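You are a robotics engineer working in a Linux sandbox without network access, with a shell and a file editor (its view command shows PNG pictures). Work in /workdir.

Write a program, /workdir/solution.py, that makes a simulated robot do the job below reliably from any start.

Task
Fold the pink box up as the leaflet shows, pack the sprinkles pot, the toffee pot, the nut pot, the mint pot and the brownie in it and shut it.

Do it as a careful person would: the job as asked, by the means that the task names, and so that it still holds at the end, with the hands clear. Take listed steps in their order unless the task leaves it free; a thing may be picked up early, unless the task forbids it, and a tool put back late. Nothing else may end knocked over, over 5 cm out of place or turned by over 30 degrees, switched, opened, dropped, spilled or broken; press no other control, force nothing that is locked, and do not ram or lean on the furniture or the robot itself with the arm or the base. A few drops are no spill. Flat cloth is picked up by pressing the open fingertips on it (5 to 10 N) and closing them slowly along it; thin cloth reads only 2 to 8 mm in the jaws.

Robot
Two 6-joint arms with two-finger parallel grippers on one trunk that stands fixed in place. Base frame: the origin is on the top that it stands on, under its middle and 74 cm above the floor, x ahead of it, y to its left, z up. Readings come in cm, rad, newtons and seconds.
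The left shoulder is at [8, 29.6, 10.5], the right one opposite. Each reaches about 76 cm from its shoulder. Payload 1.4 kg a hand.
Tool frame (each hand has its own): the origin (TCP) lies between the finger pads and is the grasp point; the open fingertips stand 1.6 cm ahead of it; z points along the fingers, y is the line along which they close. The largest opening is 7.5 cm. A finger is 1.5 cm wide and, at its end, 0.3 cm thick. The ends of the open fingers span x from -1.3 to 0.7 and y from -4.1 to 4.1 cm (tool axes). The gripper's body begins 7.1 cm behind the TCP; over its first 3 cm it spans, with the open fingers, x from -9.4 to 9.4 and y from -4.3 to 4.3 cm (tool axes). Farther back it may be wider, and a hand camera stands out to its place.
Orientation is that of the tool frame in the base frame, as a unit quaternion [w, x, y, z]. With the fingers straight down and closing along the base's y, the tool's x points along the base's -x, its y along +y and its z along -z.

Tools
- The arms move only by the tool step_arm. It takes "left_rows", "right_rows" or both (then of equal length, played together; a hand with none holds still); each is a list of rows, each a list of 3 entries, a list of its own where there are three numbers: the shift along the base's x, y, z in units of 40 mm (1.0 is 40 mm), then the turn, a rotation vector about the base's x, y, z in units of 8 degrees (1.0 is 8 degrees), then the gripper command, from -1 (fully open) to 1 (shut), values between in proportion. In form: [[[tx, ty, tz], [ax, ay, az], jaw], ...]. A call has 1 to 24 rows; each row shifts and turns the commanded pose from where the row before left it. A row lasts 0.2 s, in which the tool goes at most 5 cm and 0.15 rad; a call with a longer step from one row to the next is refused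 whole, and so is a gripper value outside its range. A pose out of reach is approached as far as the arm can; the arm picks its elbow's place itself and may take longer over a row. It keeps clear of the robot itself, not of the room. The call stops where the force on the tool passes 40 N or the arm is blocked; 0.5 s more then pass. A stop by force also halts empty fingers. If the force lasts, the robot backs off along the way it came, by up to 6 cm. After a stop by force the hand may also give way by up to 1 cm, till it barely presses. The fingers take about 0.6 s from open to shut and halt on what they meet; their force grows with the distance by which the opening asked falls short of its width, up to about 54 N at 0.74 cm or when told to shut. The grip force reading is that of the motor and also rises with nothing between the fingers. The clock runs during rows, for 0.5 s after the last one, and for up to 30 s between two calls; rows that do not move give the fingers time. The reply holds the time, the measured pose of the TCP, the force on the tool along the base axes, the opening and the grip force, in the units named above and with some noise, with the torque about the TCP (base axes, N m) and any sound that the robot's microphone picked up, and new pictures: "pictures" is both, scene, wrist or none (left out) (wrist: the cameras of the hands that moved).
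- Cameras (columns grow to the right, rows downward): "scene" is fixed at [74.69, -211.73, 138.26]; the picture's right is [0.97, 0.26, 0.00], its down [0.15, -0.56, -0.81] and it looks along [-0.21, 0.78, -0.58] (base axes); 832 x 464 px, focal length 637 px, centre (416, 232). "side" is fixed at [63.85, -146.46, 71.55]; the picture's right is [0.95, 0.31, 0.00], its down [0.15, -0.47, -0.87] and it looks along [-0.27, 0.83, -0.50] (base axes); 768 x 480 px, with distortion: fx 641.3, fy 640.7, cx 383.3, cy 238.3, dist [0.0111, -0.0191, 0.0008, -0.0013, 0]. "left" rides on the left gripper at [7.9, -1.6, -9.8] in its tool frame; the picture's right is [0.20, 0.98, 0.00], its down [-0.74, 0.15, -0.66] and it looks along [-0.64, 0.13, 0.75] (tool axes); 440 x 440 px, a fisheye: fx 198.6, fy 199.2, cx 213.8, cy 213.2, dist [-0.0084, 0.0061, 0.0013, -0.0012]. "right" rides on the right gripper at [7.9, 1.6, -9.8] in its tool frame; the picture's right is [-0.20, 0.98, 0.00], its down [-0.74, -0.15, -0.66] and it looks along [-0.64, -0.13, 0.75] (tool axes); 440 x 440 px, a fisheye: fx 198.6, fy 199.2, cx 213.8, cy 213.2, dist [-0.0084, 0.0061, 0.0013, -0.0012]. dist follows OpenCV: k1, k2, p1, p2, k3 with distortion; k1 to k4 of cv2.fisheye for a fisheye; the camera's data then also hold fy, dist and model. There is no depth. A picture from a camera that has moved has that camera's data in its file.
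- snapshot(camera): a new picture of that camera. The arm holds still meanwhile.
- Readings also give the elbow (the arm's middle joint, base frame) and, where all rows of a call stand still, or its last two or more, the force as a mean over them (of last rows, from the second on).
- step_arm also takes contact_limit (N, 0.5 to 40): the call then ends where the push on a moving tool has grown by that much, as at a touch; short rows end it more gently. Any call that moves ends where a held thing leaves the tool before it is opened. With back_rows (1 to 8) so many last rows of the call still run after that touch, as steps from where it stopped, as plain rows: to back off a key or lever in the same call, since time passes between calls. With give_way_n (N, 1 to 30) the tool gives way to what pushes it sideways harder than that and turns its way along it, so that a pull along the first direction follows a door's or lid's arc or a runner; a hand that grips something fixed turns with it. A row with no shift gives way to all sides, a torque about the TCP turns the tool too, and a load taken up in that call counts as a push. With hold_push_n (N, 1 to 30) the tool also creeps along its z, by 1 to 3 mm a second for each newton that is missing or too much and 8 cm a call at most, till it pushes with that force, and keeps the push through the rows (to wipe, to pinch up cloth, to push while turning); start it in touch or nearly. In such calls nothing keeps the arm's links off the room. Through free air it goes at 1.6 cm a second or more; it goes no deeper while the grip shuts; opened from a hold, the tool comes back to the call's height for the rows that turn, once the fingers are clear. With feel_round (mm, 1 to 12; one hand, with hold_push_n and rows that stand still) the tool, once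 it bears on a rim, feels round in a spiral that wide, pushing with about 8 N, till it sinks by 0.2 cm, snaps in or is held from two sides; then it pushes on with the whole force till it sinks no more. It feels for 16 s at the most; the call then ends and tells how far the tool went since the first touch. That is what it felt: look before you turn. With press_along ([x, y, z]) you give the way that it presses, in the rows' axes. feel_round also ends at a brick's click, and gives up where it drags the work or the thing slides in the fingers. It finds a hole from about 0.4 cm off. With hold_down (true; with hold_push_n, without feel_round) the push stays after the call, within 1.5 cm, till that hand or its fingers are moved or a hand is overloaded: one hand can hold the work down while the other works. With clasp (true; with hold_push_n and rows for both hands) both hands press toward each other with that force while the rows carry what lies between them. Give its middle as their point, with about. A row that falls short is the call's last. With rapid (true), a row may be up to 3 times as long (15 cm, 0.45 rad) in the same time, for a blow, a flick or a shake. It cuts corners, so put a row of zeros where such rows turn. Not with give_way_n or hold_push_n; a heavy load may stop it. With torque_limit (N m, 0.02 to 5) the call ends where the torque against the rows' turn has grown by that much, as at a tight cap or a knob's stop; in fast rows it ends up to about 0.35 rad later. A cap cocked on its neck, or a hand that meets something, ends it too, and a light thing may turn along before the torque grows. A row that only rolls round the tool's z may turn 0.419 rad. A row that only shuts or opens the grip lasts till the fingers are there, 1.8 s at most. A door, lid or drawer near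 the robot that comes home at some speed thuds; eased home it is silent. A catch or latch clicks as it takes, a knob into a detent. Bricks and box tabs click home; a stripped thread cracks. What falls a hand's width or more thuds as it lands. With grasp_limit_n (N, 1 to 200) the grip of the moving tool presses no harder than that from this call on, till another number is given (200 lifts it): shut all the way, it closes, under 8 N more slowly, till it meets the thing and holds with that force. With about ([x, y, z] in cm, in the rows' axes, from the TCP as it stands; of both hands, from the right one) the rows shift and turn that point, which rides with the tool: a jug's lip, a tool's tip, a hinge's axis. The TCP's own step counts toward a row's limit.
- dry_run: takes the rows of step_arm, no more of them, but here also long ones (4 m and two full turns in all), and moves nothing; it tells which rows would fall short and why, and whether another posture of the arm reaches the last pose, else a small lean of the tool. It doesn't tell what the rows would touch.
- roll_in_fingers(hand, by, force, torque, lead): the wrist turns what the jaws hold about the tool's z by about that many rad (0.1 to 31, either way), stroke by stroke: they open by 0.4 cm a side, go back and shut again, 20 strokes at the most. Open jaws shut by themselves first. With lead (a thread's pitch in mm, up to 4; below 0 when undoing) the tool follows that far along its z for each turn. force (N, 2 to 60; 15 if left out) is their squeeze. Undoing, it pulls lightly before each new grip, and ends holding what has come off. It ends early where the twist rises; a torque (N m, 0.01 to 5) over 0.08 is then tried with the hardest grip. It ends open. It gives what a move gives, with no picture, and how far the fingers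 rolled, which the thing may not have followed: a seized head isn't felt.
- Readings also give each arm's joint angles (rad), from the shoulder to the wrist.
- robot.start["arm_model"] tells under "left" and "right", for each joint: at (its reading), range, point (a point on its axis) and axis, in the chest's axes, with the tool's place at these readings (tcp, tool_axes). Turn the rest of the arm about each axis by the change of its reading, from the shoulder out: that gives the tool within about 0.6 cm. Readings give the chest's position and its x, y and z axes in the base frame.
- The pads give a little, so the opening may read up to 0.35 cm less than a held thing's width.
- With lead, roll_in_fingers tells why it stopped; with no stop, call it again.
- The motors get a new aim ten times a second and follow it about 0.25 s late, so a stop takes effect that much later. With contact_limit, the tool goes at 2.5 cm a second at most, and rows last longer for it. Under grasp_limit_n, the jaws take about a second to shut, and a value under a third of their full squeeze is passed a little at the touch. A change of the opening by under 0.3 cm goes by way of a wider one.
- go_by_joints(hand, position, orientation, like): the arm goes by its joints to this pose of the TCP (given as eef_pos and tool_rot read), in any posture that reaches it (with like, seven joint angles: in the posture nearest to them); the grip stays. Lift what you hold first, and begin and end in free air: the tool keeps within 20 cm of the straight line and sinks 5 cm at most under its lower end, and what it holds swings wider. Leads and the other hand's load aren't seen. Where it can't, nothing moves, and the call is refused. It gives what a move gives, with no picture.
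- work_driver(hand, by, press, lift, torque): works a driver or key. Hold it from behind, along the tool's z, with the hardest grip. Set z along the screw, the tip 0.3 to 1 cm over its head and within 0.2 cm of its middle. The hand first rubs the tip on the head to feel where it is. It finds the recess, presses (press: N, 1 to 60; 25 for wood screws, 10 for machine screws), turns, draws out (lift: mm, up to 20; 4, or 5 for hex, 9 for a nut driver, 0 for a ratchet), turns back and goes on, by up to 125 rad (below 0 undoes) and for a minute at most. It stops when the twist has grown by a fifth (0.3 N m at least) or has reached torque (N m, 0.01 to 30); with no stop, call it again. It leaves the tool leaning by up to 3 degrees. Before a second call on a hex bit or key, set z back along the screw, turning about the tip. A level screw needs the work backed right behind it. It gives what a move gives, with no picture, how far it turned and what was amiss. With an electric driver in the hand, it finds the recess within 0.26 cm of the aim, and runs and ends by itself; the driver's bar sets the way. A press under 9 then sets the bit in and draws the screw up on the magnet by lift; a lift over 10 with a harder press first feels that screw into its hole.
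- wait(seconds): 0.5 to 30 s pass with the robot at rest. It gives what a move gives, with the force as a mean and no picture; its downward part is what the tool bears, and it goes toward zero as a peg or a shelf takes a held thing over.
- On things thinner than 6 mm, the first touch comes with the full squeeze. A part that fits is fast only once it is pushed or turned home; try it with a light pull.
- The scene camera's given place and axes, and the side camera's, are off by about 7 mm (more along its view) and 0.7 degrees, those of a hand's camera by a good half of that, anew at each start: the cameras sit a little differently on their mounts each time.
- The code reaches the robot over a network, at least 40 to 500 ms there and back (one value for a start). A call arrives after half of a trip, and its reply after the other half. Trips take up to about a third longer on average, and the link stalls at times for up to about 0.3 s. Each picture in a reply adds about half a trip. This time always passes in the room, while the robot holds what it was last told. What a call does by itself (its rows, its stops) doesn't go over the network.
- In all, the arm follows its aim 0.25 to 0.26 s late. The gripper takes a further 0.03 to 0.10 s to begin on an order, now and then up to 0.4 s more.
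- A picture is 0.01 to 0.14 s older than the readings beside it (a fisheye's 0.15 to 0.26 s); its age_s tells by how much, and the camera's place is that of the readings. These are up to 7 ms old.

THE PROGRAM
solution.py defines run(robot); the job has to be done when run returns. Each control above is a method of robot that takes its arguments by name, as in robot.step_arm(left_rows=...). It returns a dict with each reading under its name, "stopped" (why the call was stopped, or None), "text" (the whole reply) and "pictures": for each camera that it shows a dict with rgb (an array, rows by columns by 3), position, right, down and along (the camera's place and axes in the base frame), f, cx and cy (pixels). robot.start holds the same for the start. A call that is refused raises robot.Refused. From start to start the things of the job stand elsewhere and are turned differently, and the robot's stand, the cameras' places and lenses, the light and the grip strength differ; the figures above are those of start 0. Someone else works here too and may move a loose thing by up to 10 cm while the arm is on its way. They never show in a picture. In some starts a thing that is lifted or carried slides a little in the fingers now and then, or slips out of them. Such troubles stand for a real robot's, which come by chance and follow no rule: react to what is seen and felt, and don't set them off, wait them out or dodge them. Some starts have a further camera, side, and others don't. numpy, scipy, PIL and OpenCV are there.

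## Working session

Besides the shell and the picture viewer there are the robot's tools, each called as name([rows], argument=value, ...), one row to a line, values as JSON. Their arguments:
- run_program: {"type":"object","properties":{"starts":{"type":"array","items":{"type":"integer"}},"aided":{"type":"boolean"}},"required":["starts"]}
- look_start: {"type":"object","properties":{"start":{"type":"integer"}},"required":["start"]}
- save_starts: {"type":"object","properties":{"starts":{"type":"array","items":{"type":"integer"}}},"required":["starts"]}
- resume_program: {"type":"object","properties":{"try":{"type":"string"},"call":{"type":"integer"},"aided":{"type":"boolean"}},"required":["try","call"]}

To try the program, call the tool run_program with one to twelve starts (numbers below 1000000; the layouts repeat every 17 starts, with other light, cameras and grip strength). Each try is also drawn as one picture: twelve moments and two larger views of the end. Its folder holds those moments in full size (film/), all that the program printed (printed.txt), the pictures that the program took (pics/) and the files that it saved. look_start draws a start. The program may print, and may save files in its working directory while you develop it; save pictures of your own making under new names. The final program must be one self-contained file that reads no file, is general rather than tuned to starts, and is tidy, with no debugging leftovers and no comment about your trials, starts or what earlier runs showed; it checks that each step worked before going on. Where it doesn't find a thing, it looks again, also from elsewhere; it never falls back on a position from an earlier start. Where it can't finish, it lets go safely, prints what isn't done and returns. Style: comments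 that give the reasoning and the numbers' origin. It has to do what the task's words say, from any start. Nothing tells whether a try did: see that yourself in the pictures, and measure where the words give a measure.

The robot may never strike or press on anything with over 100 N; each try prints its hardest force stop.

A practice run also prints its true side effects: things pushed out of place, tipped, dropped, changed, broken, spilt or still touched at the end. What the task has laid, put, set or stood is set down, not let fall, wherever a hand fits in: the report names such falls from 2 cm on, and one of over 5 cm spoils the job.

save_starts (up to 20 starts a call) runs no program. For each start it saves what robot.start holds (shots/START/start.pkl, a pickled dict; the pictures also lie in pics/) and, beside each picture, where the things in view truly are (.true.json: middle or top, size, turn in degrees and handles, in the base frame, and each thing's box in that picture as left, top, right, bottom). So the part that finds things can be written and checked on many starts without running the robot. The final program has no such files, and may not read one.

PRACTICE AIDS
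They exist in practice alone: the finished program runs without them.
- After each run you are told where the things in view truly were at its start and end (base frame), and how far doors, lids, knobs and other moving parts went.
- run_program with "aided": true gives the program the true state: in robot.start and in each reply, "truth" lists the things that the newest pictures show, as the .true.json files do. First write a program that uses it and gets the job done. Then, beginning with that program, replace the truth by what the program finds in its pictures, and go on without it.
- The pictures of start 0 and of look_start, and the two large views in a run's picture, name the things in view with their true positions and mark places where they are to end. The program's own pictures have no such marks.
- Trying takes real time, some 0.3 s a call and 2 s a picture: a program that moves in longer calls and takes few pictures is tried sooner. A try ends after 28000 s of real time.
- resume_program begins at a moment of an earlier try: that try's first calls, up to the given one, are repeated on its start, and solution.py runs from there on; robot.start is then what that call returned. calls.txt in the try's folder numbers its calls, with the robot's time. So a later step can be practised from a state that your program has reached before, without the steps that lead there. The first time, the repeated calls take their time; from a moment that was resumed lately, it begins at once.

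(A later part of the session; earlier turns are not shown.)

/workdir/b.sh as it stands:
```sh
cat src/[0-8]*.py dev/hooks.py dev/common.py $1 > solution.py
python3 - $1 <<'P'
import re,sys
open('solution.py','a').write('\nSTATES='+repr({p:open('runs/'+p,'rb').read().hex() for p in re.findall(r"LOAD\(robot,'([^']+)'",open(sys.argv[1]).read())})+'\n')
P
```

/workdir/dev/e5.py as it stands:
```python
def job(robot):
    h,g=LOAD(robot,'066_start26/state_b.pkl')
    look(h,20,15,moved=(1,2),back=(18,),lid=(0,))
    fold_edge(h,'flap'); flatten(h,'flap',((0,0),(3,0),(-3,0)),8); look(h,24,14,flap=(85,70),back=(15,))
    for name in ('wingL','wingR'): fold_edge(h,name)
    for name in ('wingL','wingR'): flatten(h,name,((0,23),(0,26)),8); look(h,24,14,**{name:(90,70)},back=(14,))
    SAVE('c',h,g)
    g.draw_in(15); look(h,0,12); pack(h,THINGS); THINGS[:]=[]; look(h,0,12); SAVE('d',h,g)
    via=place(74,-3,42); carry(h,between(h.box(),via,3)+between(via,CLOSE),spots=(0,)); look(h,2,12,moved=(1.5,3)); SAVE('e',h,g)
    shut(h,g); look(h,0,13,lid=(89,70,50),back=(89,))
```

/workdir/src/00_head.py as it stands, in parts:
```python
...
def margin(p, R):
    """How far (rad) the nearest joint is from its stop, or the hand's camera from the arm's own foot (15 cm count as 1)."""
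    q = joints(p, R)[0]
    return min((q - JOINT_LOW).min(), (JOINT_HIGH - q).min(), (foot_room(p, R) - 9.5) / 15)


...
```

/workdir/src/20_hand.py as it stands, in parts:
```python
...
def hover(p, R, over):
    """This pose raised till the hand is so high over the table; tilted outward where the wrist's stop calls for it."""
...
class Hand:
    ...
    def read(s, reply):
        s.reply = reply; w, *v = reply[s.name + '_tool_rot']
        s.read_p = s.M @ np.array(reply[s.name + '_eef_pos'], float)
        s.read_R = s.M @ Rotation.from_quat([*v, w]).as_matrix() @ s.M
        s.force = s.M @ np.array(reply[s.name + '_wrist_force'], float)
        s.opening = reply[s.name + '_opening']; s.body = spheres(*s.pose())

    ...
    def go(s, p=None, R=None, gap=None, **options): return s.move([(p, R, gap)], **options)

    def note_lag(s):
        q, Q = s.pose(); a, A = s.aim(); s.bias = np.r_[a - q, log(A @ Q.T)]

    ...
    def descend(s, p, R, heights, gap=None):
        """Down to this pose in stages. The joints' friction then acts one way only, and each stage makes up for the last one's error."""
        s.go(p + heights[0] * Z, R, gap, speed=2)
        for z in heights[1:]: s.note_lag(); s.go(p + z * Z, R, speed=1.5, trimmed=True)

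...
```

```bash
cd /workdir && cat src/35_pick.py src/40_lid.py src/50_job.py src/25_find.py src/26_start.py
```

```text
# ---------------------------------------------------------------- moving the things
KIT = {'pot': 4, 'brownie': 1}
# Radius, bearing, height and tilt of the views that cover the table.
SURVEY = ((42, -40, 14, 28), (44, -20, 14, 30), (36, -2, 14, 26), (27, 30, 14, 20), (31, 70, 14, 24))
# The box sweeps neither of these two patches, right and left of the leaflet.
PARKING = [table(*q) for q in ((66.5, 16), (71.5, 11.7), (73, 18), (78.5, 7.5), (78.5, 14), (82, 2), (9, 20), (15.5, 19), (2.5, 19))]
SQUEEZE = {'pot': 12, 'brownie': 8}


def aside(p):
    s, n = p @ table(1, 0), p @ table(0, 1)
    return np.linalg.norm((p - SHOULDER)[:2]) < 62.5 and (s < 17 and n > 17.5 or s > 65.5 and n > 11 or s > 77.5 and n > 1.2)


def survey(h):
    views = [overhead(h, *q) for q in SURVEY]
    if h.leaflet[2] > 25: find_leaflet(h, views)
    things = spot(h, views, (35, -30), 56, KIT); print('   survey', things)
    return things, views


def jaws(camera, pitch):
    """Fingers down and the camera toward this bearing; then the tips swung away from it."""
    return rot(np.cross(Z, heading(camera)), pitch) @ frame(-Z, heading(camera))


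def holding(thing, R, floor=0.0):
    """The TCP's place when the pads, 1.1 cm from their tips, lie just under the thing's top."""
    return thing.p + Z * (floor + HEIGHT[thing.kind] - 0.65) - 0.5 * R[:, 2]


def off_thing(P, thing):
    """How far points are from a thing, beside it or over it."""
    d = (P - thing.p) @ rot(Z, thing.turn)
    beside = np.hypot(d[:, 0], d[:, 1]) if thing.kind == 'pot' else np.abs(d[:, :2]).max(1)
    return np.maximum(beside - SIZE[thing.kind] / 2, d[:, 2] - HEIGHT[thing.kind] - CARD)


def best_jaws(h, thing, pitch, gap, obstacles, floor=0.0):
    """The way to stand the jaws round a thing that leaves the most room (1: enough), and that room."""
    home = bearing(SHOULDER - thing.p)
    rolls = range(-100, 101, 10) if thing.kind == 'pot' else wrap(thing.turn - home, 90) + np.array([-90, 0, 90])
    points = np.vstack([FINGERS + np.sign(FINGERS * Y) * gap / 2, BODY])
    def room(roll):
        R = jaws(home + roll, pitch); p = holding(thing, R, floor); P = p + points @ R.T
        free = min([h.off_leaflet(P).min() / 3, h.off_other(p, R) / 4, (p + BODY @ R.T)[:, 2].min()] + [off(P).min() for off in obstacles])
        return min(1, free / 0.8, margin(p, R) / 0.1) - 0.001 * abs(roll) - 0.004 * abs(pitch - 15), R
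    return max(map(room, rolls), key=lambda r: r[0])


def refind(h, thing, things):
    """Look at a thing from close by; someone may have moved it, or its neighbours. Returns whether it is in the picture."""
    found = spot(h, [h.view()], thing.p, 13, KIT); left = list(things); print('   refind', thing, found)
    # A doubtful find may confirm a thing where it was, but not move it.
    def apart(pair): return (np.linalg.norm(pair[0].p - pair[1].p) + 99 * (pair[0].kind != pair[1].kind)) * (1 if pair[1].score > 0.85 else 6)
    while found and left:
        old, new = min(((a, b) for a in left for b in found), key=apart)
        if apart((old, new)) > 16: break
        old.__dict__.update(new.__dict__); left.remove(old); found.remove(new)
    return thing not in left


def move_thing(h, thing, things, choose, floor=0.0, over=5.5):
    """Pick a thing up and set it down at the place (and turn, or None) that choose gives. Returns whether that worked."""
    obstacles = [lambda P, o=o: off_thing(P, o) for o in things if o is not thing] + [h.off_card()]
    def plan():
        goal, turn = choose(); there = Thing('pot' if turn is None else thing.kind, goal, turn or 0.0)
        ways = [(best_jaws(h, thing, pitch, wide, obstacles), best_jaws(h, there, pitch, SIZE[thing.kind] + 1, obstacles, floor))
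                for pitch in range(0, 55, 5)]
        (a, R), (b, Q) = max(ways, key=lambda w: min(w[0][0], w[1][0]) + 0.1 * (w[0][0] + w[1][0])); print('   room', round(a, 2), round(b, 2))
        return R, Q, goal
    for _ in range(4):
        wide, was = SIZE[thing.kind] + 2.2, thing.p
        R = plan()[0]; h.travel(*hover(holding(thing, R), R, 4.4), 7.5, over=over, grasp_limit_n=200)
        if not refind(h, thing, things): return False
        if np.linalg.norm(thing.p - was) < 1.5: break
    R, Q, goal = plan(); p = holding(thing, R)
    h.descend(p, R, (2.2, 0.9, 0), wide)
    h.go(None, None, 0, rest=2, grasp_limit_n=SQUEEZE[thing.kind], trimmed=True)
    if abs(h.opening - SIZE[thing.kind]) > 0.9:
        h.go(None, None, 7.5, grasp_limit_n=200); h.withdraw(0, 4)
        return False
    # Where something has got under it, it goes back to where it stood.
    for place, Q in ((goal, Q), (thing.p, R)):
        thing.p, thing.turn, R = place, thing.turn + bearing(Q[:, 0]) - bearing(R[:, 0]), Q; p = holding(thing, Q, floor if place is goal else 0)
        h.travel(*hover(p, Q, over), over=over, clear=5); h.descend(p, Q, (over - 2.2, over - 3.5, 0.9, 0))
        if h.pose()[0][2] < p[2] + 0.8: break
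    h.go(None, None, SIZE[thing.kind] + 1, rest=1, grasp_limit_n=200, trimmed=True); h.go(*hover(p, Q, over - 1.5), speed=2, trimmed=True)
    return thing.p is goal


def park(h):
    """Clear the table where the box is going to be worked."""
    things, views = survey(h)
    spots = [p for p in PARKING if h.off_leaflet(p) > 5.5 and bare(h, views, p, things)]; print('   spots', [(round(p @ table(1, 0)), round(p @ table(0, 1))) for p in spots])
    def nearest_spot():
        free = [p for p in spots if all(np.linalg.norm(p - o.p) > 6.2 for o in things if o is not thing)]
        if not free: raise GiveUp('there is no room to set the things aside')
        return min(free, key=lambda p: np.linalg.norm(p - thing.p)), None
    for _ in range(10):
        todo = sorted((t for t in things if not aside(t.p)), key=lambda t: np.linalg.norm(t.p - SHOULDER))
        if not todo: return things
        thing = todo[0]
        if not move_thing(h, thing, things, nearest_spot): things, _ = survey(h)
    raise GiveUp('the things cannot be set aside')


# ---------------------------------------------------------------- the lid
FAR = place(78, -11, 48)


def tilt_back(box, degrees):
    """Steps that stand the tray up on its back wall by so much, and put it down again."""
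    # With the crease off the table only the lid's end bears on it, and the pads can hold the small torque.
    up = [tipped(box, 9.15, -a) for a in np.linspace(0, degrees, 10)]
    up = [(c + min(1.2, 0.4 * k) * Z, B) for k, (c, B) in enumerate(up)]
    return [up[1:], up[-2::-1]]


def fold_edge(h, name):
    """Clamp a wing or the flap while the lid stands off the table, take the lid down and fold it over."""
    at, axis = axis_of(name); out = np.cross(Z, axis); flat = dict(back=0, lid=0)
    first, tops = (max(40, h.angles['back'] + h.angles['lid'] + 20), (124,)) if name == 'flap' else (32, (140, 130, 120))
    def pose(grip, a): return h.on('lid', *astride(name, *grip, a, a, CARD), **flat)
    def path(top, *grip):
        crease = at + grip[0] * axis
        lift = h.on('lid', crease, np.eye(3))[0] - h.at(crease)
        q, Q = pose(grip, first); normal = h.dir(rot(axis, first) @ Z)
        edge = h.on(name, crease + WIDTH[name[:4]] * out - CARD / 2 * Z, Q)[0]
        start = q + lift; start = start + normal * ((edge - start) @ normal - 0.6 + gap / 2) + 0.3 * Q[:, 2]
        return [(start - 4 * Q[:, 2], Q), (start, Q), (q + lift, Q)] + [pose(grip, a) for a in np.linspace(first + 25, top, 8)]
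    gap = 4.5; spots = (0, 3, -3) if name == 'flap' else (24 * axis[1], 22 * axis[1], 26 * axis[1])
    grips = [(top, along, pitch, cam) for top in tops for along in spots for pitch in (0, 15, -15, 25, -25, 33, -33, 40, -40) for cam in (1, -1)]
    others = h.card([n for n in ('flap', 'wingL', 'wingR') if n != name], **flat)
    grip = grips[best(h, [path(*g) for g in grips], others)]; top = grip[0]; print('plan', grip)
    before, start, shut, *way = path(*grip)
    h.travel(*before, gap, over=9, grasp_limit_n=200); h.settle(before[0] + before[1][:, 2], before[1], within=0.2)
    h.go(*start, speed=1.5, trimmed=True); PEEK(h)
    h.move([((start[0] + shut[0]) / 2, start[1], 2.2), (*shut, 0)], speed=0.5, rest=2, grasp_limit_n=40, trimmed=True); PEEK(h)
    h.move([(*w, 0) for w in way], turn=6, trimmed=True); PEEK(h)
    h.move([(*w, 0) for w in way[-2:0:-1]], turn=6, trimmed=True)
    h.go(None, None, 3, grasp_limit_n=200, trimmed=True); h.withdraw(6, 4); PEEK(h)
    look(h, 24, 14, **{name: (0.5 * top, 30, 0)}, back=(h.angles['back'],), lid=(0,))


# ---------------------------------------------------------------- packing
# The brownie stands in the middle, corners toward the walls; round it each pot is over 1 cm from it and from the wings' and the flap's way.
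SEATS = ((0, 0), (3.9, -4.7), (-3.9, -4.7), (3.9, 4.6), (-3.9, 4.6))


def pack(h, things):
    order = sorted(things, key=lambda t: (t.kind == 'pot', np.linalg.norm(t.p - h.at(0, 0, 0))))
    for thing, (x, y) in zip(order, SEATS):
        def seat(): return h.at(x, y, 0), bearing(h.dir(1, 1, 0)) if thing.kind == 'brownie' else None
        print('   packed', move_thing(h, thing, things, seat, CARD, 9.5)); PEEK(h)


# ---------------------------------------------------------------- shutting the lid
CLOSE = place(47.3, -3.5, 33)


def behind_lid(g, up, off=0.0):
    """The shut fingers against the outside of the lid, which stands at this angle to the table. At first its end rests on their back."""
    lid = max(min(10, (up - 18) / 3), up - 90)
    reach, pitch = np.interp(up, (12, 30, 90, 120, 170), (14.8, 14.2, 10, 9, 9.5)), np.interp(up, (30, 55, 130, 170), (33, 22, 22, 38))
    point, A = g.on('lid', (np.interp(up, (30, 90), (-5.5, -3)), 14.28 + reach, -off), np.eye(3), back=up - lid, lid=lid)
    ahead = rot(Z, np.interp(up, (50, 120), (-20, -8))) @ outward(point)
    R = frame(rot(np.cross(Z, ahead), pitch) @ ahead, -Z) @ rot(Z, 90)
    rim = (FINGERS - TIP * Z) @ R.T @ A
    return point - rim[rim[:, 1] + reach < 17.3, 2].max() * A[:, 2] - TIP * R[:, 2], R, 0


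def ramp(h, z=0.0, push=0.0):
    """One fingertip on the front wall holds the box. The other's back leans out over that wall, and leads the flap in behind it."""
    return across(h, -8.05, 5.45 + 0.45 + z, 0.5, 26, (0, -push), 24)


def shut(h, g):
    call_helper(g, h, 3, 12); start = g.angles['back'] + g.angles['lid']
    p, R, _ = behind_lid(g, start, 0.5); g.travel(p - 4 * R[:, 2], R, 0, grasp_limit_n=200)
    h.study([glance(h, -2, -11, 11, 60)], (0.5, 1))
    h.travel(*ramp(h, 1.0), grasp_limit_n=200); h.settle(*ramp(h, 0.7), within=0.1)
    h.go(*ramp(h), speed=0.5, trimmed=True); h.press([ramp(h, 0, 10)], speed=0.5, turn=2, rest=1); PEEK(h)
    g.read(h.reply); g.settle(p - 3 * R[:, 2], R, within=0.2); g.go(p, R, speed=1.2, trimmed=True); PEEK(h)
    for ups in (np.linspace(start, 40, 5), np.arange(50, 91, 10), np.arange(100, 131, 10), (140, 150)):
        g.press([behind_lid(g, up) for up in ups], speed=1.2, turn=4); PEEK(h)
    for up in (155, 160, 165, 170):
        g.track([behind_lid(g, up)], speed=0.6); PEEK(h)
    h.read(g.reply); h.go(*ramp(h, 0.2), speed=0.5, turn=2, trimmed=True); h.withdraw(5, 2); PEEK(h)
    for up in (175, 179, 183):
        g.track([behind_lid(g, up)], speed=0.6); PEEK(h)
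    p, R = g.pose(); g.go(p + 1.5 * Z, R, speed=0.3); PEEK(h); g.go(p + 5 * Z, R, speed=1); PEEK(h)
    for hand in (h, g): hand.expect(1.5, back=89, lid=89, flap=90, wingL=90, wingR=90)
    g.draw_in()

# ---------------------------------------------------------------- the job
def side_walls(h):
    # The ear that lies about 36 cm from the shoulder is the easier to reach; it is the handle that takes the blank to its place.
    def trouble(ear): return abs(np.linalg.norm((ear - SHOULDER)[:2]) - 36) + 2 * max(0, 13 - h.off_leaflet(ear))
    first = min((-1, 1), key=lambda side: trouble(h.at(side * 11, -12, 0)))
    for side in (first, -first):
        for _ in range(4):
            if pinch_ear(h, side) > 15: break
        else: raise GiveUp('an ear cannot be lifted')
        lift_side(h, side, WALLS if side == first else None)
    for side in (-1, 1): fold_side(h, side)


def ears(h, g):
    carry(h, between(h.box(), EARS)); look(h, -2, moved=(1.5, 3), sideL=(75,), sideR=(75,))
    hold_down(g, h, 2, 28)
    for side, end in ((-1, 1), (1, 1), (-1, -1), (1, -1)): fold_ear(h, side, end, 178)
    let_go(g)


def front_wall(h, g):
    to = place(52, -2, 37)
    carry(h, between(h.box(), to, 3), [tipped(to, -9.15, a) for a in (10, 20, 30, 46)], [tipped(to, -9.15, a) for a in (30, 15, 0)], spots=(-5.5,), depth=3.5)
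    look(h, -4, moved=(1.5, 4), sideL=(72,), sideR=(72,), front=(15, 0))
    carry(h, between(h.box(), FRONT)); look(h, -6, moved=(1.5, 3), sideL=(72,), sideR=(72,))
    SAVE('f', h, g); roll(h, g)


def roll(h, g):
    call_helper(g, h, 6, 8); hold = SideHold(g)
    h.study([glance(h, -2, -13, 13, 60, over=11)], (0.5, 1), sideR=(70,))
    square_side(h, -1)
    roll_front(h, hold)
    h.expect(1.5, front=90, top=85, inner=95, sideL=89, sideR=89, earFL=90, earFR=90)
    print('   clicks', seat_tabs(h))
    g.withdraw(4, 5, 4); g.draw_in()
    h.expect(0.3, front=89.5, top=89, inner=91, sideL=89.5, sideR=89.5, earFL=90, earFR=90)


# ---------------------------------------------------------------- finding the blank
def pink_mask(view):
    """+1 on the card, -1 elsewhere, 0 where the hand hides the view. log(R B / G^2) is 0.35 on the card and -0.1 on wood, whatever the light."""
    return (np.where(view.rose > 0.12, 1, -1) * view.open).astype(np.float32)


def ground(centre, half, step, z=0.0):
    """A square grid of points at this height."""
    a = np.arange(-half, half + 1e-6, step)
    return np.stack(np.broadcast_arrays(centre[0] + a[:, None], centre[1] + a[None], z), -1)


def pink_middle(view):
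    """The middle of the largest pink patch round the robot; the leaflet's drawings are far smaller than the blank."""
    P = ground((10, 0), 70, 1.0)
    n, _, stats, middles = cv2.connectedComponentsWithStats((sample(pink_mask(view), view.project(P)) > 0).astype(np.uint8))
    if n < 2 or stats[1:, 4].max() < 200: return None
    col, row = middles[1 + np.argmax(stats[1:, 4])]
    return P[round(row), round(col)]


def pink_places(views, angles, box, cm, degrees):
    """The places round this one where the card's faces cover the most pink, the best first."""
    xy = ground((0, 8), 28, 2.0)[..., :2].reshape(-1, 2); k = panel_at(xy); xy, k = xy[k >= 0], k[k >= 0]
    Rs, ts = placements(angles); faces = np.einsum('nij,nj->ni', Rs[k][:, :, :2], xy) + ts[k]
    middle = faces.mean(0) * [1, 1, 0]; shifts = ground(box[0] + box[1] @ middle, cm, 1.5).reshape(-1, 3)
    masks, found = [pink_mask(v) for v in views], []
    for turn in np.arange(-degrees, degrees, 5.0):
        B = rot(Z, turn) @ box[1]; P = shifts[:, None] + (faces - middle) @ B.T
        score = sum((sample(m, v.project(P)) * ((P - v.p) @ v.R[:, 2] > 0)).sum(1) for v, m in zip(views, masks))
        found.append((score.max(), turn, (shifts[score.argmax()] - B @ middle, B)))
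    found.sort(key=lambda f: -f[0]); kept = []
    for f in found:
        if all(abs(wrap(f[1] - other[1])) > 12 for other in kept): kept.append(f)
    return [f[2] for f in kept[:3]]


def overhead(h, radius, toward, z, tilt=0.0, lean=0.0, roll=0.0):
    """A picture with the TCP so far from the shoulder at this bearing."""
    out = heading(toward); p = SHOULDER * [1, 1, 0] + radius * out + z * Z
    h.travel(*hover(p, rot(out, lean) @ upright(p, tilt, roll), 4.5), 7.5, over=4.5, grasp_limit_n=200)
    return h.view()


# Radius, bearing from the blank's front, height, tilt, lean and roll: each joint stands differently in some of them.
ROUND = ((26, 0, 14, 8, 0, 0), (29, 0, 18, 25, 0, 0), (34, 0, 8, 20, 0, 0), (27, 15, 7, 10, -25, 0), (29, 0, 8, 5, 0, 70),
         (28, -20, 7, 25, 25, 0), (29, 0, 7, 10, 0, -60), (21, 0, 6, -10, 0, 0))

def find_blank(robot):
    """Find the blank in the scene camera's picture, then in the hand's; it is also the pattern that the arm is calibrated on."""
    scene = robot.start['pictures']['scene']; middle = pink_middle(View(scene))
    h = Hand(robot, 'right' if middle[1] < 0 else 'left'); far = View(h.picture(scene))
    h.other = Hand(robot, 'left' if h.name == 'right' else 'right'); h.other.other = h
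    h.put(pink_places([far], {}, (h.M @ middle - 8 * Y, np.eye(3)), 12, 180)[0])
    toward = float(np.clip(bearing(h.at(0, -6, 0) - SHOULDER), -45, 15))
    views = [overhead(h, r, toward + b, *rest) for r, b, *rest in ROUND[:2]]
    h.learn_mount(views)
    for v in views: h.place(v)
    h.put(pink_places(views + [far], {}, h.box(), 9, 180)[0]); h.study(views, (1, 0))
    for r, b, *rest in ROUND[2:]:
        views.append(overhead(h, r, toward + b, *rest)); h.study(views[-1:], (0, 0))
    h.learn_mount(views)
    # On the scale from blue to yellow the card is as grey as paper, so it tells the picture's colour cast.
    h.grey = np.median(np.concatenate([v.yellow[pink_mask(v) > 0] for v in views]))
    return h
```

```bash
cd /workdir && cat dev/hooks.py dev/common.py dev/mock.py dev/e4.py p.sh; cat src/27_things.py
```

```text
# ======== development hooks
import pickle, sys, os, time
np.set_printoptions(precision=2,suppress=True,linewidth=200)
import builtins
def print(*a,**k):
    if 'MOCK' in globals(): builtins.print(*a,**k)
    else:
        with open('log.txt','a') as f: builtins.print(*a,file=f,**k)
class Counted:
    def __init__(s,robot,n=0): s.robot=robot; s.n=n; s.start=robot.start; s.Refused=robot.Refused; s.truth={}; s.note(robot.start)
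    def note(s,r):
        s.fresh=[t['name'] for t in r.get('truth') or []]
        for t in r.get('truth') or []: s.truth[t['name']]=t
    def __getattr__(s,k):
        f=getattr(s.robot,k)
        def g(**kw):
            s.n+=1; r=f(**kw); s.note(r); return r
        return g
def where():
    f=sys._getframe(2)
    while f.f_code.co_name in ('move','go','trim','fit','look','travel','settle','glance','draw_in','track','withdraw','press'): f=f.f_back
    return f'{f.f_code.co_name}:{f.f_lineno}'
def CHECK(h,steps):
    if steps:
        c=min((h.off_other(p,R),k) for k,(p,R,g) in enumerate(steps))
        if c[0]<3: print('   !! other arm',round(c[0],1),'row',c[1],'of',len(steps),h.name,where())
    m=[margin(p,R) for p,R,g in steps]
    if m and min(m)<0.02: i=int(np.argmin(m)); print('   !! margin',round(min(m),2),'row',i,'of',len(m),where(),joints(*steps[i][:2])[0],np.round(m[max(0,i-4):i+4],2),steps[i][0])
    worst=(99,)
    for k,(p,R,g) in enumerate(steps):
        H=np.vstack([HULL,[(4+a,b,-16.6) for a in(-4,4) for b in (-4,4)],[(x,y,-8) for x in (-9.4,-6,-3) for y in (-4.3,0,4.3)]]); H[H[:,2]>0,1]*=((g or h.opening)/2+.3)/4.3
        d=h.off_leaflet(H@R.T+p); P=(H@R.T+p)@h.M; i=d.argmin(); worst=min(worst,(round(d[i],1),k,str(H[i]),round(P[i]@table(1,0)),round(P[i]@table(0,1)),round(P[i,2])))
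    if worst[0]<1.5: print('   !! leaflet',*worst,'of',len(steps),h.name,where())
    if THINGS and steps and not where().startswith('move_thing'):
        def near(p,R,g):
            H=np.vstack([FINGERS[::6]+np.sign(FINGERS[::6]*Y)*(g or 0)/2,[(x,y,z) for x in np.linspace(-9.4,2,7) for y in (-4.3,0,4.3) for z in (-7.1,-10)],[(x,1.6,-9.5) for x in (5,7,10)],[(4+a,b,z) for a in(-4,0,4) for b in (-4,0,4) for z in (-12,-16.6,-20)]])@R.T+p
            return min(off_thing(H@h.M,t).min() for t in THINGS)
        c=min(near(*q) for q in steps)
        if c<1.2: print('   !! thing',round(c,1),h.name,where())
    def low(p,R,g):
        H=HULL.copy(); k=H[:,2]>0; H[k,1]*=(g/2+.3)/4.3; return p[2]+(H@R[2]).min()
    if steps and min(low(*q) for q in steps)<-2.8: print('   !! low',round(min(low(*q) for q in steps),2),where())
LOG=[]
def SHOW(h):
    LOG.append((h.cmd,h.read_p,h.read_R,h.force,h.M[1,1]*h.M@np.array(h.reply[h.name+'_torque']),h.reply['stopped']))
    if type(h.robot.robot).__name__!='Mock': pickle.dump(LOG,open('moves.pkl','wb'))
    r=h.reply; p,R=h.pose(); a,A=h.aim(); c,B=h.box()
    extra=[l[:150] for l in r['text'].split('\n') if l and not l.startswith(('left_','right_','chest','clock','stop','picture')) and 'allow a turn' not in l]
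    print(f"#{h.robot.n}{h.name[0]} {where():15s} t={r['clock']:.0f} box{B.T@(p-c)} err{B.T@(p-a)} r{np.degrees(B.T@log(R@A.T)).round(1)} F{(B.T@h.force).round(0)} o={h.opening}/{h.gap:.2f} g={r[h.name+'_grip_force']} {(r['stopped'] or '')[:110]}",extra or '')
SHORT={'left side':'sideL','right side':'sideR','left front ear':'earFL','right front ear':'earFR','left back ear':'earBL','right back ear':'earBR','front wall':'front','wall top':'top','inner wall':'inner','back wall':'back','lid':'lid','lid flap':'flap','left lid wing':'wingL','right lid wing':'wingR'}
def TRUTH(h):
    if not hasattr(h.robot,'fresh'): return ''
    out=[]
    for n in h.robot.fresh:
        t=h.robot.truth[n]
        if 'moves' in t and abs(t['now'])>1.4: out.append(f"{SHORT.get(n[9:],n)}={t['now']:.0f}")
        elif n=='pink box': out.append(f"BOX{t['centre']} {t['yaw']:.0f} tilt{t['tilt']}".replace(', ',','))
    return ' '.join(sorted(out))
def draw_fit(view,f,k=2):
    im=cv2.resize(view.rgb[...,::-1],None,fx=k,fy=k,interpolation=cv2.INTER_CUBIC).copy()
    if f:
        e=edge_points(view,f['R'],f['p'],f['angles']); hit=set(f['e']['k'][f['hit']])
        for uv,i in zip(e['uv'],e['k']):
            cv2.circle(im,tuple(np.round((uv+.5)*k*16-8).astype(int)),14,(0,255,0) if i in hit else (0,0,255),-1,cv2.LINE_AA,4)
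    return im
def FIT(h,views,fits,free):
    sd=dict(zip(CREASES,np.degrees(np.sqrt(np.diag(h.P)[FOLDS])))); A=h.angles
    print(f"#{h.robot.n}    fit {h.name[0]}",' '.join(f"{f['hit'][f['plain']].sum()}/{f['plain'].sum()}+{f['hit'][~f['plain']].sum()}/{(~f['plain']).sum()}" if f else 'none' for f in fits),f"box{h.x[BOX][:2].round(1)} {math.degrees(h.x[17]):.1f}",' '.join(f"{n}={A[n]:.0f}~{sd[n]:.1f}" for n in free),'| T:',TRUTH(h))
    if type(h.robot.robot).__name__!='Mock': cv2.imwrite(f'fit{h.robot.n:03d}.jpg',np.hstack([draw_fit(v,f,1.4) for v,f in zip(views,fits)]))
THINGS=[]
def SAVE(tag,*hands,things=None):
    if things is not None: THINGS[:]=things
    d=[{k:v for k,v in h.__dict__.items() if k not in('robot','reply','other')} for h in hands]; robot=hands[0].robot
    more={'things':[(t.kind,t.p,t.turn,t.score) for t in THINGS]}
    if type(robot.robot).__name__!='Mock': pickle.dump((robot.n,d,more),open(f'state_{tag}.pkl','wb'))
    print(f'=== saved {tag} at call {robot.n}')
def LOAD(robot,path):
    n,d,more=pickle.loads(bytes.fromhex(STATES[path])); robot=Counted(robot,n)
    if isinstance(d,dict): d=[d]
    THINGS[:]=[Thing(*t) for t in more.get('things',[])]
    hands=[Hand(robot,d[0]['name']),Hand(robot,'left' if d[0]['name']=='right' else 'right')]
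    for h,e in zip(hands,d):
        if 'angles' in e:
            h.x[:18]=e.pop('x'); h.P[:18,:18]=e.pop('P'); h.expect(0.1,**e.pop('angles'))
        h.__dict__.update(e)
    hands[0].other,hands[1].other=hands[1],hands[0]
    return hands
def BEGIN(robot):
    robot=Counted(robot); t=robot.truth['pink box']; h=Hand(robot,'right' if t['centre'][1]<0 else 'left')
    m=h.M[1,1]; h.x[BOX]=t['centre'][0],m*t['centre'][1],math.radians(t['yaw'] if m>0 else 180-t['yaw']); return h
def PEEK(h,cam='side'):
    r=h.robot.snapshot(camera=cam); print(f'#{h.robot.n}    peek',TRUTH(h))
def TIPS(h,w):
    p,R=h.pose(); c,B=h.box()
    def tips(p,R,g): return np.array([B.T@(p+REACH*R[:,2]+k*g/2*R[:,1]-c) for k in(-1,1)])
    T=tips(p,R,h.opening); print('      tips',*T.round(1),'off',*(T-tips(*w)).round(1))
def TRY(h,f,*a,**k):
    try: return f(h,*a,**k)
    except Stopped as e:
        print('FAILED',f.__name__,a,str(e)[:100]); PEEK(h); h.go(None,None,5,grasp_limit_n=200,may_stop=True); h.withdraw(3,5,may_stop=True)
def down(h,pitch=0,lean=0,roll=0):
    """fingers down, camera toward the lid; pitch: tips away from the lid; lean: tips toward box +x"""
    return rot(h.dir(0,-1,0),lean)@rot(h.dir(-1,0,0),pitch)@frame(-Z,h.dir(Y))@rot(Z,roll)
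def calibrate(h):
    views=[]
    for x,y,z,pi,le,ro in [(0,0,12,5,0,0),(0,-12,8,20,0,0),(6,0,6,10,25,0),(0,-8,7,5,0,70),(-8,-2,5,25,-25,0),(0,-8,6,10,0,-60),(0,4,5,-10,0,0),(0,-4,18,30,0,0)]:
        h.go(h.at(x,y,z),down(h,pi,le,ro),rest=0)
        v=h.view(); views.append(v)
        if len(views)==1: h.learn_mount(views)
        h.study([v],(0,0))
    h.learn_mount(views)
def run(robot):
    try: job(robot)
    except (Stopped,GiveUp) as e:
        import traceback; builtins.print('ABORT',repr(e)[:200]); print('ABORT',repr(e)[:200],[f'{f.name}:{f.lineno}' for f in traceback.extract_tb(e.__traceback__)][1:])
import sys,copy; sys.path.insert(0,'dev'); sys.path.insert(0,'.')
import numpy as np, cam
from scipy.spatial.transform import Rotation as Rot
import io,contextlib,solution
class Mock:
    mock=1
    class Refused(Exception): pass
    def __init__(s,n,box=None):
        s.start=cam.start(n); s.start['truth']=list(cam.truth(n).values()); s.r=dict(s.start); s.r['text']=''; s.r['stopped']=None
        if box:
            for t in s.start['truth']:
                if t['name']=='pink box': t['centre']=[box[0],box[1],0.2]; t['yaw']=box[2]
    def step_arm(s,**kw):
        s.r=dict(s.r)
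        for h in ('left','right'):
            for t,a,j in kw.get(h+'_rows') or []:
                assert np.linalg.norm(t)*4<=5 and np.linalg.norm(a)*8<=8.59,(t,a)
                s.r[h+'_eef_pos']=list(np.array(s.r[h+'_eef_pos'])+4*np.array(t))
                q=s.r[h+'_tool_rot']; q=(Rot.from_rotvec(np.radians(a)*8)*Rot.from_quat([q[1],q[2],q[3],q[0]])).as_quat()
                s.r[h+'_tool_rot']=[q[3],q[0],q[1],q[2]]; s.r[h+'_opening']=max(0.25,round((1-j)*3.75,2)); s.r[h+'_grip_force']=10
                if j==1 and kw.get('grasp_limit_n') in (8,12): s.r[h+'_opening']=4.7
        return s.r
    def snapshot(s,**kw): return s.r
    def wait(s,**kw): return s.r
def study(s,views,moved=None,**unsure):
    s.expect(**{n:g[0] for n,g in unsure.items()}); return [dict(hit=np.ones(300,bool),plain=np.ones(300,bool),score=300) for v in views]
solution.Hand.study=study; solution.Hand.learn_mount=lambda s,v:None
solution.MOCK=1
THINGS=[solution.Thing('pot' if n.endswith('pot') else n,np.array(t['centre']),t['yaw'],1) for n,t in cam.truth(int(sys.argv[1])).items() if n.endswith(' pot') or n=='brownie']
LEAF={0:(34.5,22.8,-47),4:(26.3,21.4,-39),5:(28.2,24.9,-47),6:(40.1,24.2,-47),9:(42.2,17.2,-37),12:(38,23.5,-45),16:(33.8,21.4,-49),3:(38,23.5,-41)}
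def fl(h,views):
    a,b,y=LEAF.get(int(sys.argv[1])%17,(36,22,-45)); h.leaflet=solution.table(a,b),solution.rot(solution.Z,y),21.3
solution.find_leaflet=fl; solution.bare=lambda h,v,p,t:p@solution.table(0,1)<17 or p@solution.table(1,0)<20
solution.spot=lambda h,views,c,half,most,**k:[t if half>20 else copy.copy(t) for t in THINGS if np.abs(t.p[:2]-np.array(c)[:2]).max()<half]
solution.pink_places=lambda views,a,box,cm,deg:[(np.array([*T['centre'][:2],0]),solution.rot(solution.Z,T['yaw']))] if not a else [box]
T=cam.truth(int(sys.argv[1]))['pink box']
L0=solution.LOAD
def LOAD(robot,path):
    hands=L0(robot,path); r=robot.r
    for h in hands:
        r[h.name+'_eef_pos']=list(h.M@h.cmd[0]); q=Rot.from_matrix(h.M@h.cmd[1]@h.M).as_quat(); r[h.name+'_tool_rot']=[q[3],*q[:3]]
    for h in hands: h.read(r)
    THINGS[:]=solution.THINGS
    return hands
solution.LOAD=LOAD
f=io.StringIO()
try:
    with contextlib.redirect_stdout(f): solution.run(Mock(int(sys.argv[1]),list(map(float,sys.argv[2:])) or None))
finally:
    for l in f.getvalue().split('\n'):
        if '!!' in l or 'ABORT' in l or l.startswith(('plan','   room')): print(l)
print('mock done')
def job(robot):
    robot=Counted(robot); h=find_blank(robot); g=h.other
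    things=park(h); print(things); PEEK(h,'scene')
    print('TRUE',[(n[:3],round(.707*(t['centre'][0]-t['centre'][1]),1),round(.707*(t['centre'][0]+t['centre'][1]),1),t['tilt']) for n,t in robot.truth.items() if n.endswith(' pot') or n=='brownie'])
    SAVE('a',h,g,things=things)
    look(h,-4,9); side_walls(h); SAVE('b',h,g)
    ears(h,g); SAVE('c',h,g)
    front_wall(h,g); SAVE('d',h,g)
d=${D:-$(ls -td runs/* | head -1)}; echo $d; date +%T; cut -c1-${1:-220} $d/log.txt

# ---------------------------------------------------------------- finding the things to pack
HEIGHT, SIZE = {'pot': 2.7, 'brownie': 2.4}, {'pot': 4.6, 'brownie': 5.0}


class Thing:
    def __init__(s, kind, p, turn=0.0, score=0.0):
        s.kind, s.p, s.turn, s.score = kind, p * [1, 1, 0], turn, score

    def __repr__(s): return f'{s.kind}({.707*(s.p[0]-s.p[1]):.1f},{.707*(s.p[0]+s.p[1]):.1f},{s.turn:.0f}|{s.score:.2f})'


def outline(kind):
    """Points on the rim of a thing's white part, with their normals: a pot's round lid, or the 4.7 x 1.7 cm band on the brownie."""
    if kind == 'pot':
        normals = np.array([heading(a) for a in range(0, 360, 20)])
        return 2.3 * normals, normals
    rim = [((u, 0.85 * k, 0), k * Y) for u in (-1.8, -0.6, 0.6, 1.8) for k in (-1, 1)]
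    rim += [((2.35 * k, v, 0), k * X) for v in (-0.3, 0.3) for k in (-1, 1)]
    return np.array([r[0] for r in rim]), np.array([r[1] for r in rim])


def likeness(h, views, kind, centre, half, step, turns, blur):
    """For each turn, and each place of a grid: how much of that rim is whiter within than without (1: all of it)."""
    pad = int(4.5 / step); P = ground(centre, half + pad * step, step, HEIGHT[kind]); n = len(P) - 2 * pad
    total, weight = np.zeros((2, len(turns), n, n), np.float32); rim, normals = outline(kind)
    def shifted(points): return [np.s_[i:i + n, j:j + n] for i, j, _ in pad + np.round(points / step).astype(int)]
    def square(cm): return np.ones((int(cm / 2 / step) * 2 + 1,) * 2)
    for v in views:
        uv, d = v.project(P), P - v.p
        # A view counts by its pixels per cm, and no more from 5 on.
        sharp = np.clip(v.f[0] * -d[..., 2] / np.sum(d * d, -1) / 5, 0, 1) ** 2
        seen = (sample(v.open, uv) * sharp * (d @ v.R[:, 2] > 0)).astype(np.float32)
        r, g, b = np.moveaxis(np.log(sample(cv2.GaussianBlur(v.rgb.astype(np.float32), (0, 0), 0.6), uv) + 8), 2, 0)
        # Wood is poor in blue, and the card's pink is taken off. Closing over 0.7 cm wipes out the print.
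        pink = np.maximum(r + b - 2 * g - 0.12, 0)
        white, red = [cv2.morphologyEx(a, cv2.MORPH_CLOSE, square(0.7)) for a in (b - 2 * pink, r)]
        # Unlike the leaflet's drawings, a thing has mostly wood or card round it, and the brownie has dark sides.
        wood = ((r + g - 2 * b > h.grey + 0.15) | (pink > 0.05)).astype(np.float32)
        likely = np.minimum(1, sum(wood[a] for a in shifted(4.3 * outline('pot')[1])) / 9)
        if kind == 'brownie': likely *= np.clip(red - cv2.erode(np.where(seen > 0, red, 9), square(7)), 0, 1)[pad:-pad, pad:-pad]
        for k, turn in enumerate(turns):
            for pair in zip(rim - blur * normals, rim + blur * normals):
                a, b = shifted(pair @ rot(Z, turn).T); w = np.minimum(seen[a], seen[b])
                total[k] += w * likely * np.tanh((white[a] - white[b]) / 0.2); weight[k] += w
    P = P[pad:-pad, pad:-pad]
    off_the_feet = np.min([np.hypot(P[..., 0] - x, P[..., 1] - y) for x, y in ((0, 0), (6, 30), (6, -30))], 0) > 9
    return total / (weight + 0.04 * len(rim)) * off_the_feet * (h.off_leaflet(P * [1, 1, 0]) > 1.5), P


def spot(h, views, centre, half, most, least=0.72):
    """The things within so many cm of a place, the likeliest first; most: how many of each kind there may be."""
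    turns = {'pot': np.array([0]), 'brownie': np.arange(0, 180, 15)}; most = dict(most); found = []
    maps = {kind: likeness(h, views, kind, centre, half, 0.3, turns[kind], 0.5) for kind in most}
    while any(most.values()):
        kind = max((k for k in most if most[k]), key=lambda k: maps[k][0].max()); score, P = maps[kind]
        if score.max() < least: break
        k, i, j = np.unravel_index(score.argmax(), score.shape)
        near = turns[kind][k] + np.arange(-12, 13, 4 if kind == 'brownie' else 30)
        fine, Q = likeness(h, views, kind, P[i, j], 0.7, 0.07, near, 0.25); w = np.maximum(fine - fine.max() + 0.03, 0)
        found.append(Thing(kind, np.einsum('kij,ijc->c', w, Q) / w.sum(), w.sum((1, 2)) @ near / w.sum(), score.max())); most[kind] -= 1
        for other, _ in maps.values(): other[:, np.linalg.norm(P - P[i, j], axis=-1) < 4] = 0
    return found


def find_leaflet(h, views):
    """Lay the leaflet's foot and the lower part of its ends where paper borders on wood. It is 42 cm wide."""
    def on_board(along, up): return along, 0.5 * up, up
    us, ends = np.linspace(-20, 20, 15), [(k, z) for k in (-1, 1) for z in (1, 2, 3, 4, 5)]
    within = [on_board(u, z) for u in us for z in (0.5, 1.2)] + [on_board(20.2 * k, z) for k, z in ends]
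    without = [(u, -d, 0) for u in us for d in (0.5, 1.5)] + [on_board(21.6 * k, z) for k, z in ends]
    paper = [(np.where((v.yellow < h.grey + 0.18) & (v.rose < 0.12), 1, -1) * v.open).astype(np.float32) for v in views]
    foot, axes, _ = h.leaflet; sign = np.repeat([1, -1], len(within)); found = []
    feet = foot + np.array([(a, b, 0) for a in np.arange(-14, 14, 0.7) for b in np.arange(-2, 14, 0.7)]) @ axes.T
    for turn in range(-12, 13, 2):
        P = feet[:, None] + np.array(within + without) @ (rot(Z, turn) @ axes).T
        score = sum((sample(m, v.project(P)) * ((P - v.p) @ v.R[:, 2] > 0)) @ sign for v, m in zip(views, paper))
        found.append((score.max(), feet[score.argmax()], rot(Z, turn) @ axes))
    score, foot, axes = max(found, key=lambda f: f[0]); print('   leaflet', round(score), foot @ table(1, 0), foot @ table(0, 1), bearing(axes[:, 0]))
    if score > len(within): h.leaflet = foot, axes, 21.3


def bare(h, views, p, things):
    """Whether some view shows wood all over the room that a thing and the open jaws take here."""
    P = ground(p, 4.5, 0.5).reshape(-1, 3); P = P[np.linalg.norm(P - p, axis=1) < 4.6]; wood = np.zeros(len(P), bool)
    for v in views:
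        uv = v.project(P); seen = (sample(v.open, uv) > 0.99) & ((P - v.p) @ v.R[:, 2] > 0)
        wood |= seen & ((sample(v.yellow, uv) > h.grey + 0.18) | (sample(v.rose, uv) > 0.15))
    for t in things: wood |= np.linalg.norm(P - t.p, axis=1) < 6
    return wood.all()
```

```bash
cd /workdir && python3 - <<'E'
import re
p='src/20_hand.py'; s=open(p).read()
s=s.replace("""        s.go(p + heights[0] * Z, R, gap, speed=2)
        for z in heights[1:]: s.note_lag(); s.go(p + z * Z, R, speed=1.5, trimmed=True)""","""        s.go(*hover(p + heights[0] * Z, R, -9), gap, speed=2)
        for z in heights[1:]: s.note_lag(); s.go(*hover(p + z * Z, R, -9), speed=1.5, trimmed=True)""")
open(p,'w').write(s)
p='src/35_pick.py'; s=open(p).read()
s=s.replace("margin(p, R) / 0.1)","margin(p, R) / 0.1, margin(p + 2.5 * Z, R) / 0.1)")
open(p,'w').write(s)
p='dev/hooks.py'; s=open(p).read()
s=s.replace("'withdraw','press'):","'withdraw','press','descend'):")
open(p,'w').write(s)
E
sh b.sh dev/e5.py && time python3 dev/mock.py 9
```

```text
plan fold_edge:1338 24 0.1
plan (124, 3, 25, 1)
plan flatten:973 18 0.08
plan fold_edge:1338 120 0.15
plan (120, np.float64(24.0), -33, 1)
plan fold_edge:1338 141 0.08
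plan (120, np.float64(-22.0), 40, -1)
plan flatten:973 0 0.3
plan flatten:973 1 0.3
   room 0.89 0.86
   room 0.89 0.86
   room 0.9 0.88
   room 0.9 0.88
   room 0.46 0.64
   room 0.46 0.64
   room 0.48 0.4
   room 0.48 0.4
   room 0.62 0.61
   room 0.62 0.61
plan carry:1018 12 0.27
   !! other arm 2.8 row 1 of 2 left shut:1389
   !! other arm 2.6 row 1 of 2 left shut:1389
   !! other arm 2.6 row 0 of 2 left shut:1391
   !! other arm 2.6 row 0 of 2 left shut:1391
   !! other arm 2.7 row 0 of 2 left shut:1391
   !! other arm 2.9 row 0 of 2 left shut:1391
mock done
real	0m22.341s
user	0m22.341s
sys	0m0.172s
```

resume_program(try="066_start26", call=480, aided=true)

```text
start 26: the program ran to its end; ended at 1656 s after 318 calls; force stops 0; side effects: none; picture: runs/070_start26/film.png
truly, at the start (base frame, cm): pink box middle [27.6, -28.6, 0.2], turned 55.0 degrees; sprinkles pot middle [55.1, -45.6, 1.4], turned -38.0 degrees; pink box inside top [27.5, -28.5, 0.3], turned 55.0 degrees; toffee pot middle [20.1, 0.4, 1.4], turned -152.0 degrees; nut pot middle [35.6, -57.5, 1.4], turned 55.0 degrees; mint pot middle [42.3, -67.2, 1.4], turned -33.0 degrees; brownie middle [63.3, -55.0, 1.2], turned 154.0 degrees; black shaft seal middle [28.3, 15.6, 0.7], turned -43.0 degrees; pink box left side middle [21.1, -37.8, 0.2], turned to 0.0 degrees (shut 90.0, open 0.0); pink box left front ear middle [30.8, -44.5, 0.2], turned to -0.0 degrees (shut 90.0, open 0.0); pink box left back ear middle [11.6, -31.0, 0.2], turned to 0.0 degrees (shut 90.0, open 0.0); pink box front wall middle [37.2, -35.3, 0.2], turned to -0.0 degrees (shut 90.0, open 0.0); pink box wall top middle [39.6, -37.0, 0.2], turned to -0.0 degrees (shut 90.0, open 0.0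); pink box inner wall middle [41.9, -38.6, 0.2], turned to 0.0 degrees (shut 90.0, open 0.0); pink box back wall middle [18.0, -21.8, 0.2], turned to -0.0 degrees (shut 90.0, open 0.0); pink box left lid wing middle [2.7, -23.6, 0.2], turned to 0.0 degrees (shut 90.0, open 0.0)
truly, at the end (base frame, cm): pink box middle [41.5, -57.5, 0.2], turned 26.0 degrees; sprinkles pot middle [47.9, -60.9, 1.7], turned -64.0 degrees; pink box inside top [41.4, -57.4, 0.3], turned 26.0 degrees; toffee pot middle [35.7, -55.3, 1.7], turned 69.0 degrees; nut pot middle [66.6, -46.5, 1.4], turned 76.0 degrees; mint pot middle [64.8, -37.5, 1.4], turned 11.0 degrees; brownie middle [64.5, -52.7, 1.2], turned 133.0 degrees; pink box lid middle [31.6, -37.1, 2.6], turned to -2.8 degrees (shut 90.0, open 0.0); pink box left lid wing middle [24.2, -40.7, 4.6], turned to 89.5 degrees (shut 90.0, open 0.0); pink box right lid wing middle [38.8, -33.5, 4.6], turned to 93.3 degrees (shut 90.0, open 0.0); pink box back wall middle [36.4, -47.0, 0.7], turned to 11.9 degrees (shut 90.0, open 0.0); pink box left back ear middle [32.4, -52.1, 2.7], turned to 90.1 degrees (shut 90.0, open 0.0); pink box lid flap middle [27.9, -29.6, 6.0], turned to 85.8 degrees (shut 90.0, open 0.0); pink box right back ear middle [43.0, -47.3, 2.7], turned to 94.5 degrees (shut 90.0, open 0.0); pink box left side middle [33.7, -61.3, 2.7], turned to 89.1 degrees (shut 90.0, open 0.0); pink box right side middle [49.3, -53.7, 2.7], turned to 90.0 degrees (shut 90.0, open 0.0)
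truly, parts that move: pink box left side turns from 90 (shut) to 0 (open) degrees: 0 at the start, 0 to 89.3 on the way, 89.1 at the end; pink box left front ear turns from 90 (shut) to 0 (open) degrees: -0 at the start, -0 to 89.6 on the way, 89.6 at the end; pink box left back ear turns from 90 (shut) to 0 (open) degrees: 0 at the start, 0 to 90.3 on the way, 90.1 at the end; pink box front wall turns from 90 (shut) to 0 (open) degrees: -0 at the start, -0 to 89.5 on the way, 89.4 at the end; pink box wall top turns from 90 (shut) to 0 (open) degrees: -0 at the start, -0 to 89.6 on the way, 89.4 at the end; pink box inner wall turns from 90 (shut) to 0 (open) degrees: 0 at the start, 0 to 89.8 on the way, 89.8 at the end; pink box back wall turns from 90 (shut) to 0 (open) degrees: -0 at the start, -0 to 42.7 on the way, 11.9 at the end; pink box left lid wing turns from 90 (shut) to 0 (open) degrees: 0 at the start, 0 to 162.5 on the way, 89.5 at the end
ABORT GiveUp('the box is not to be seen')
```

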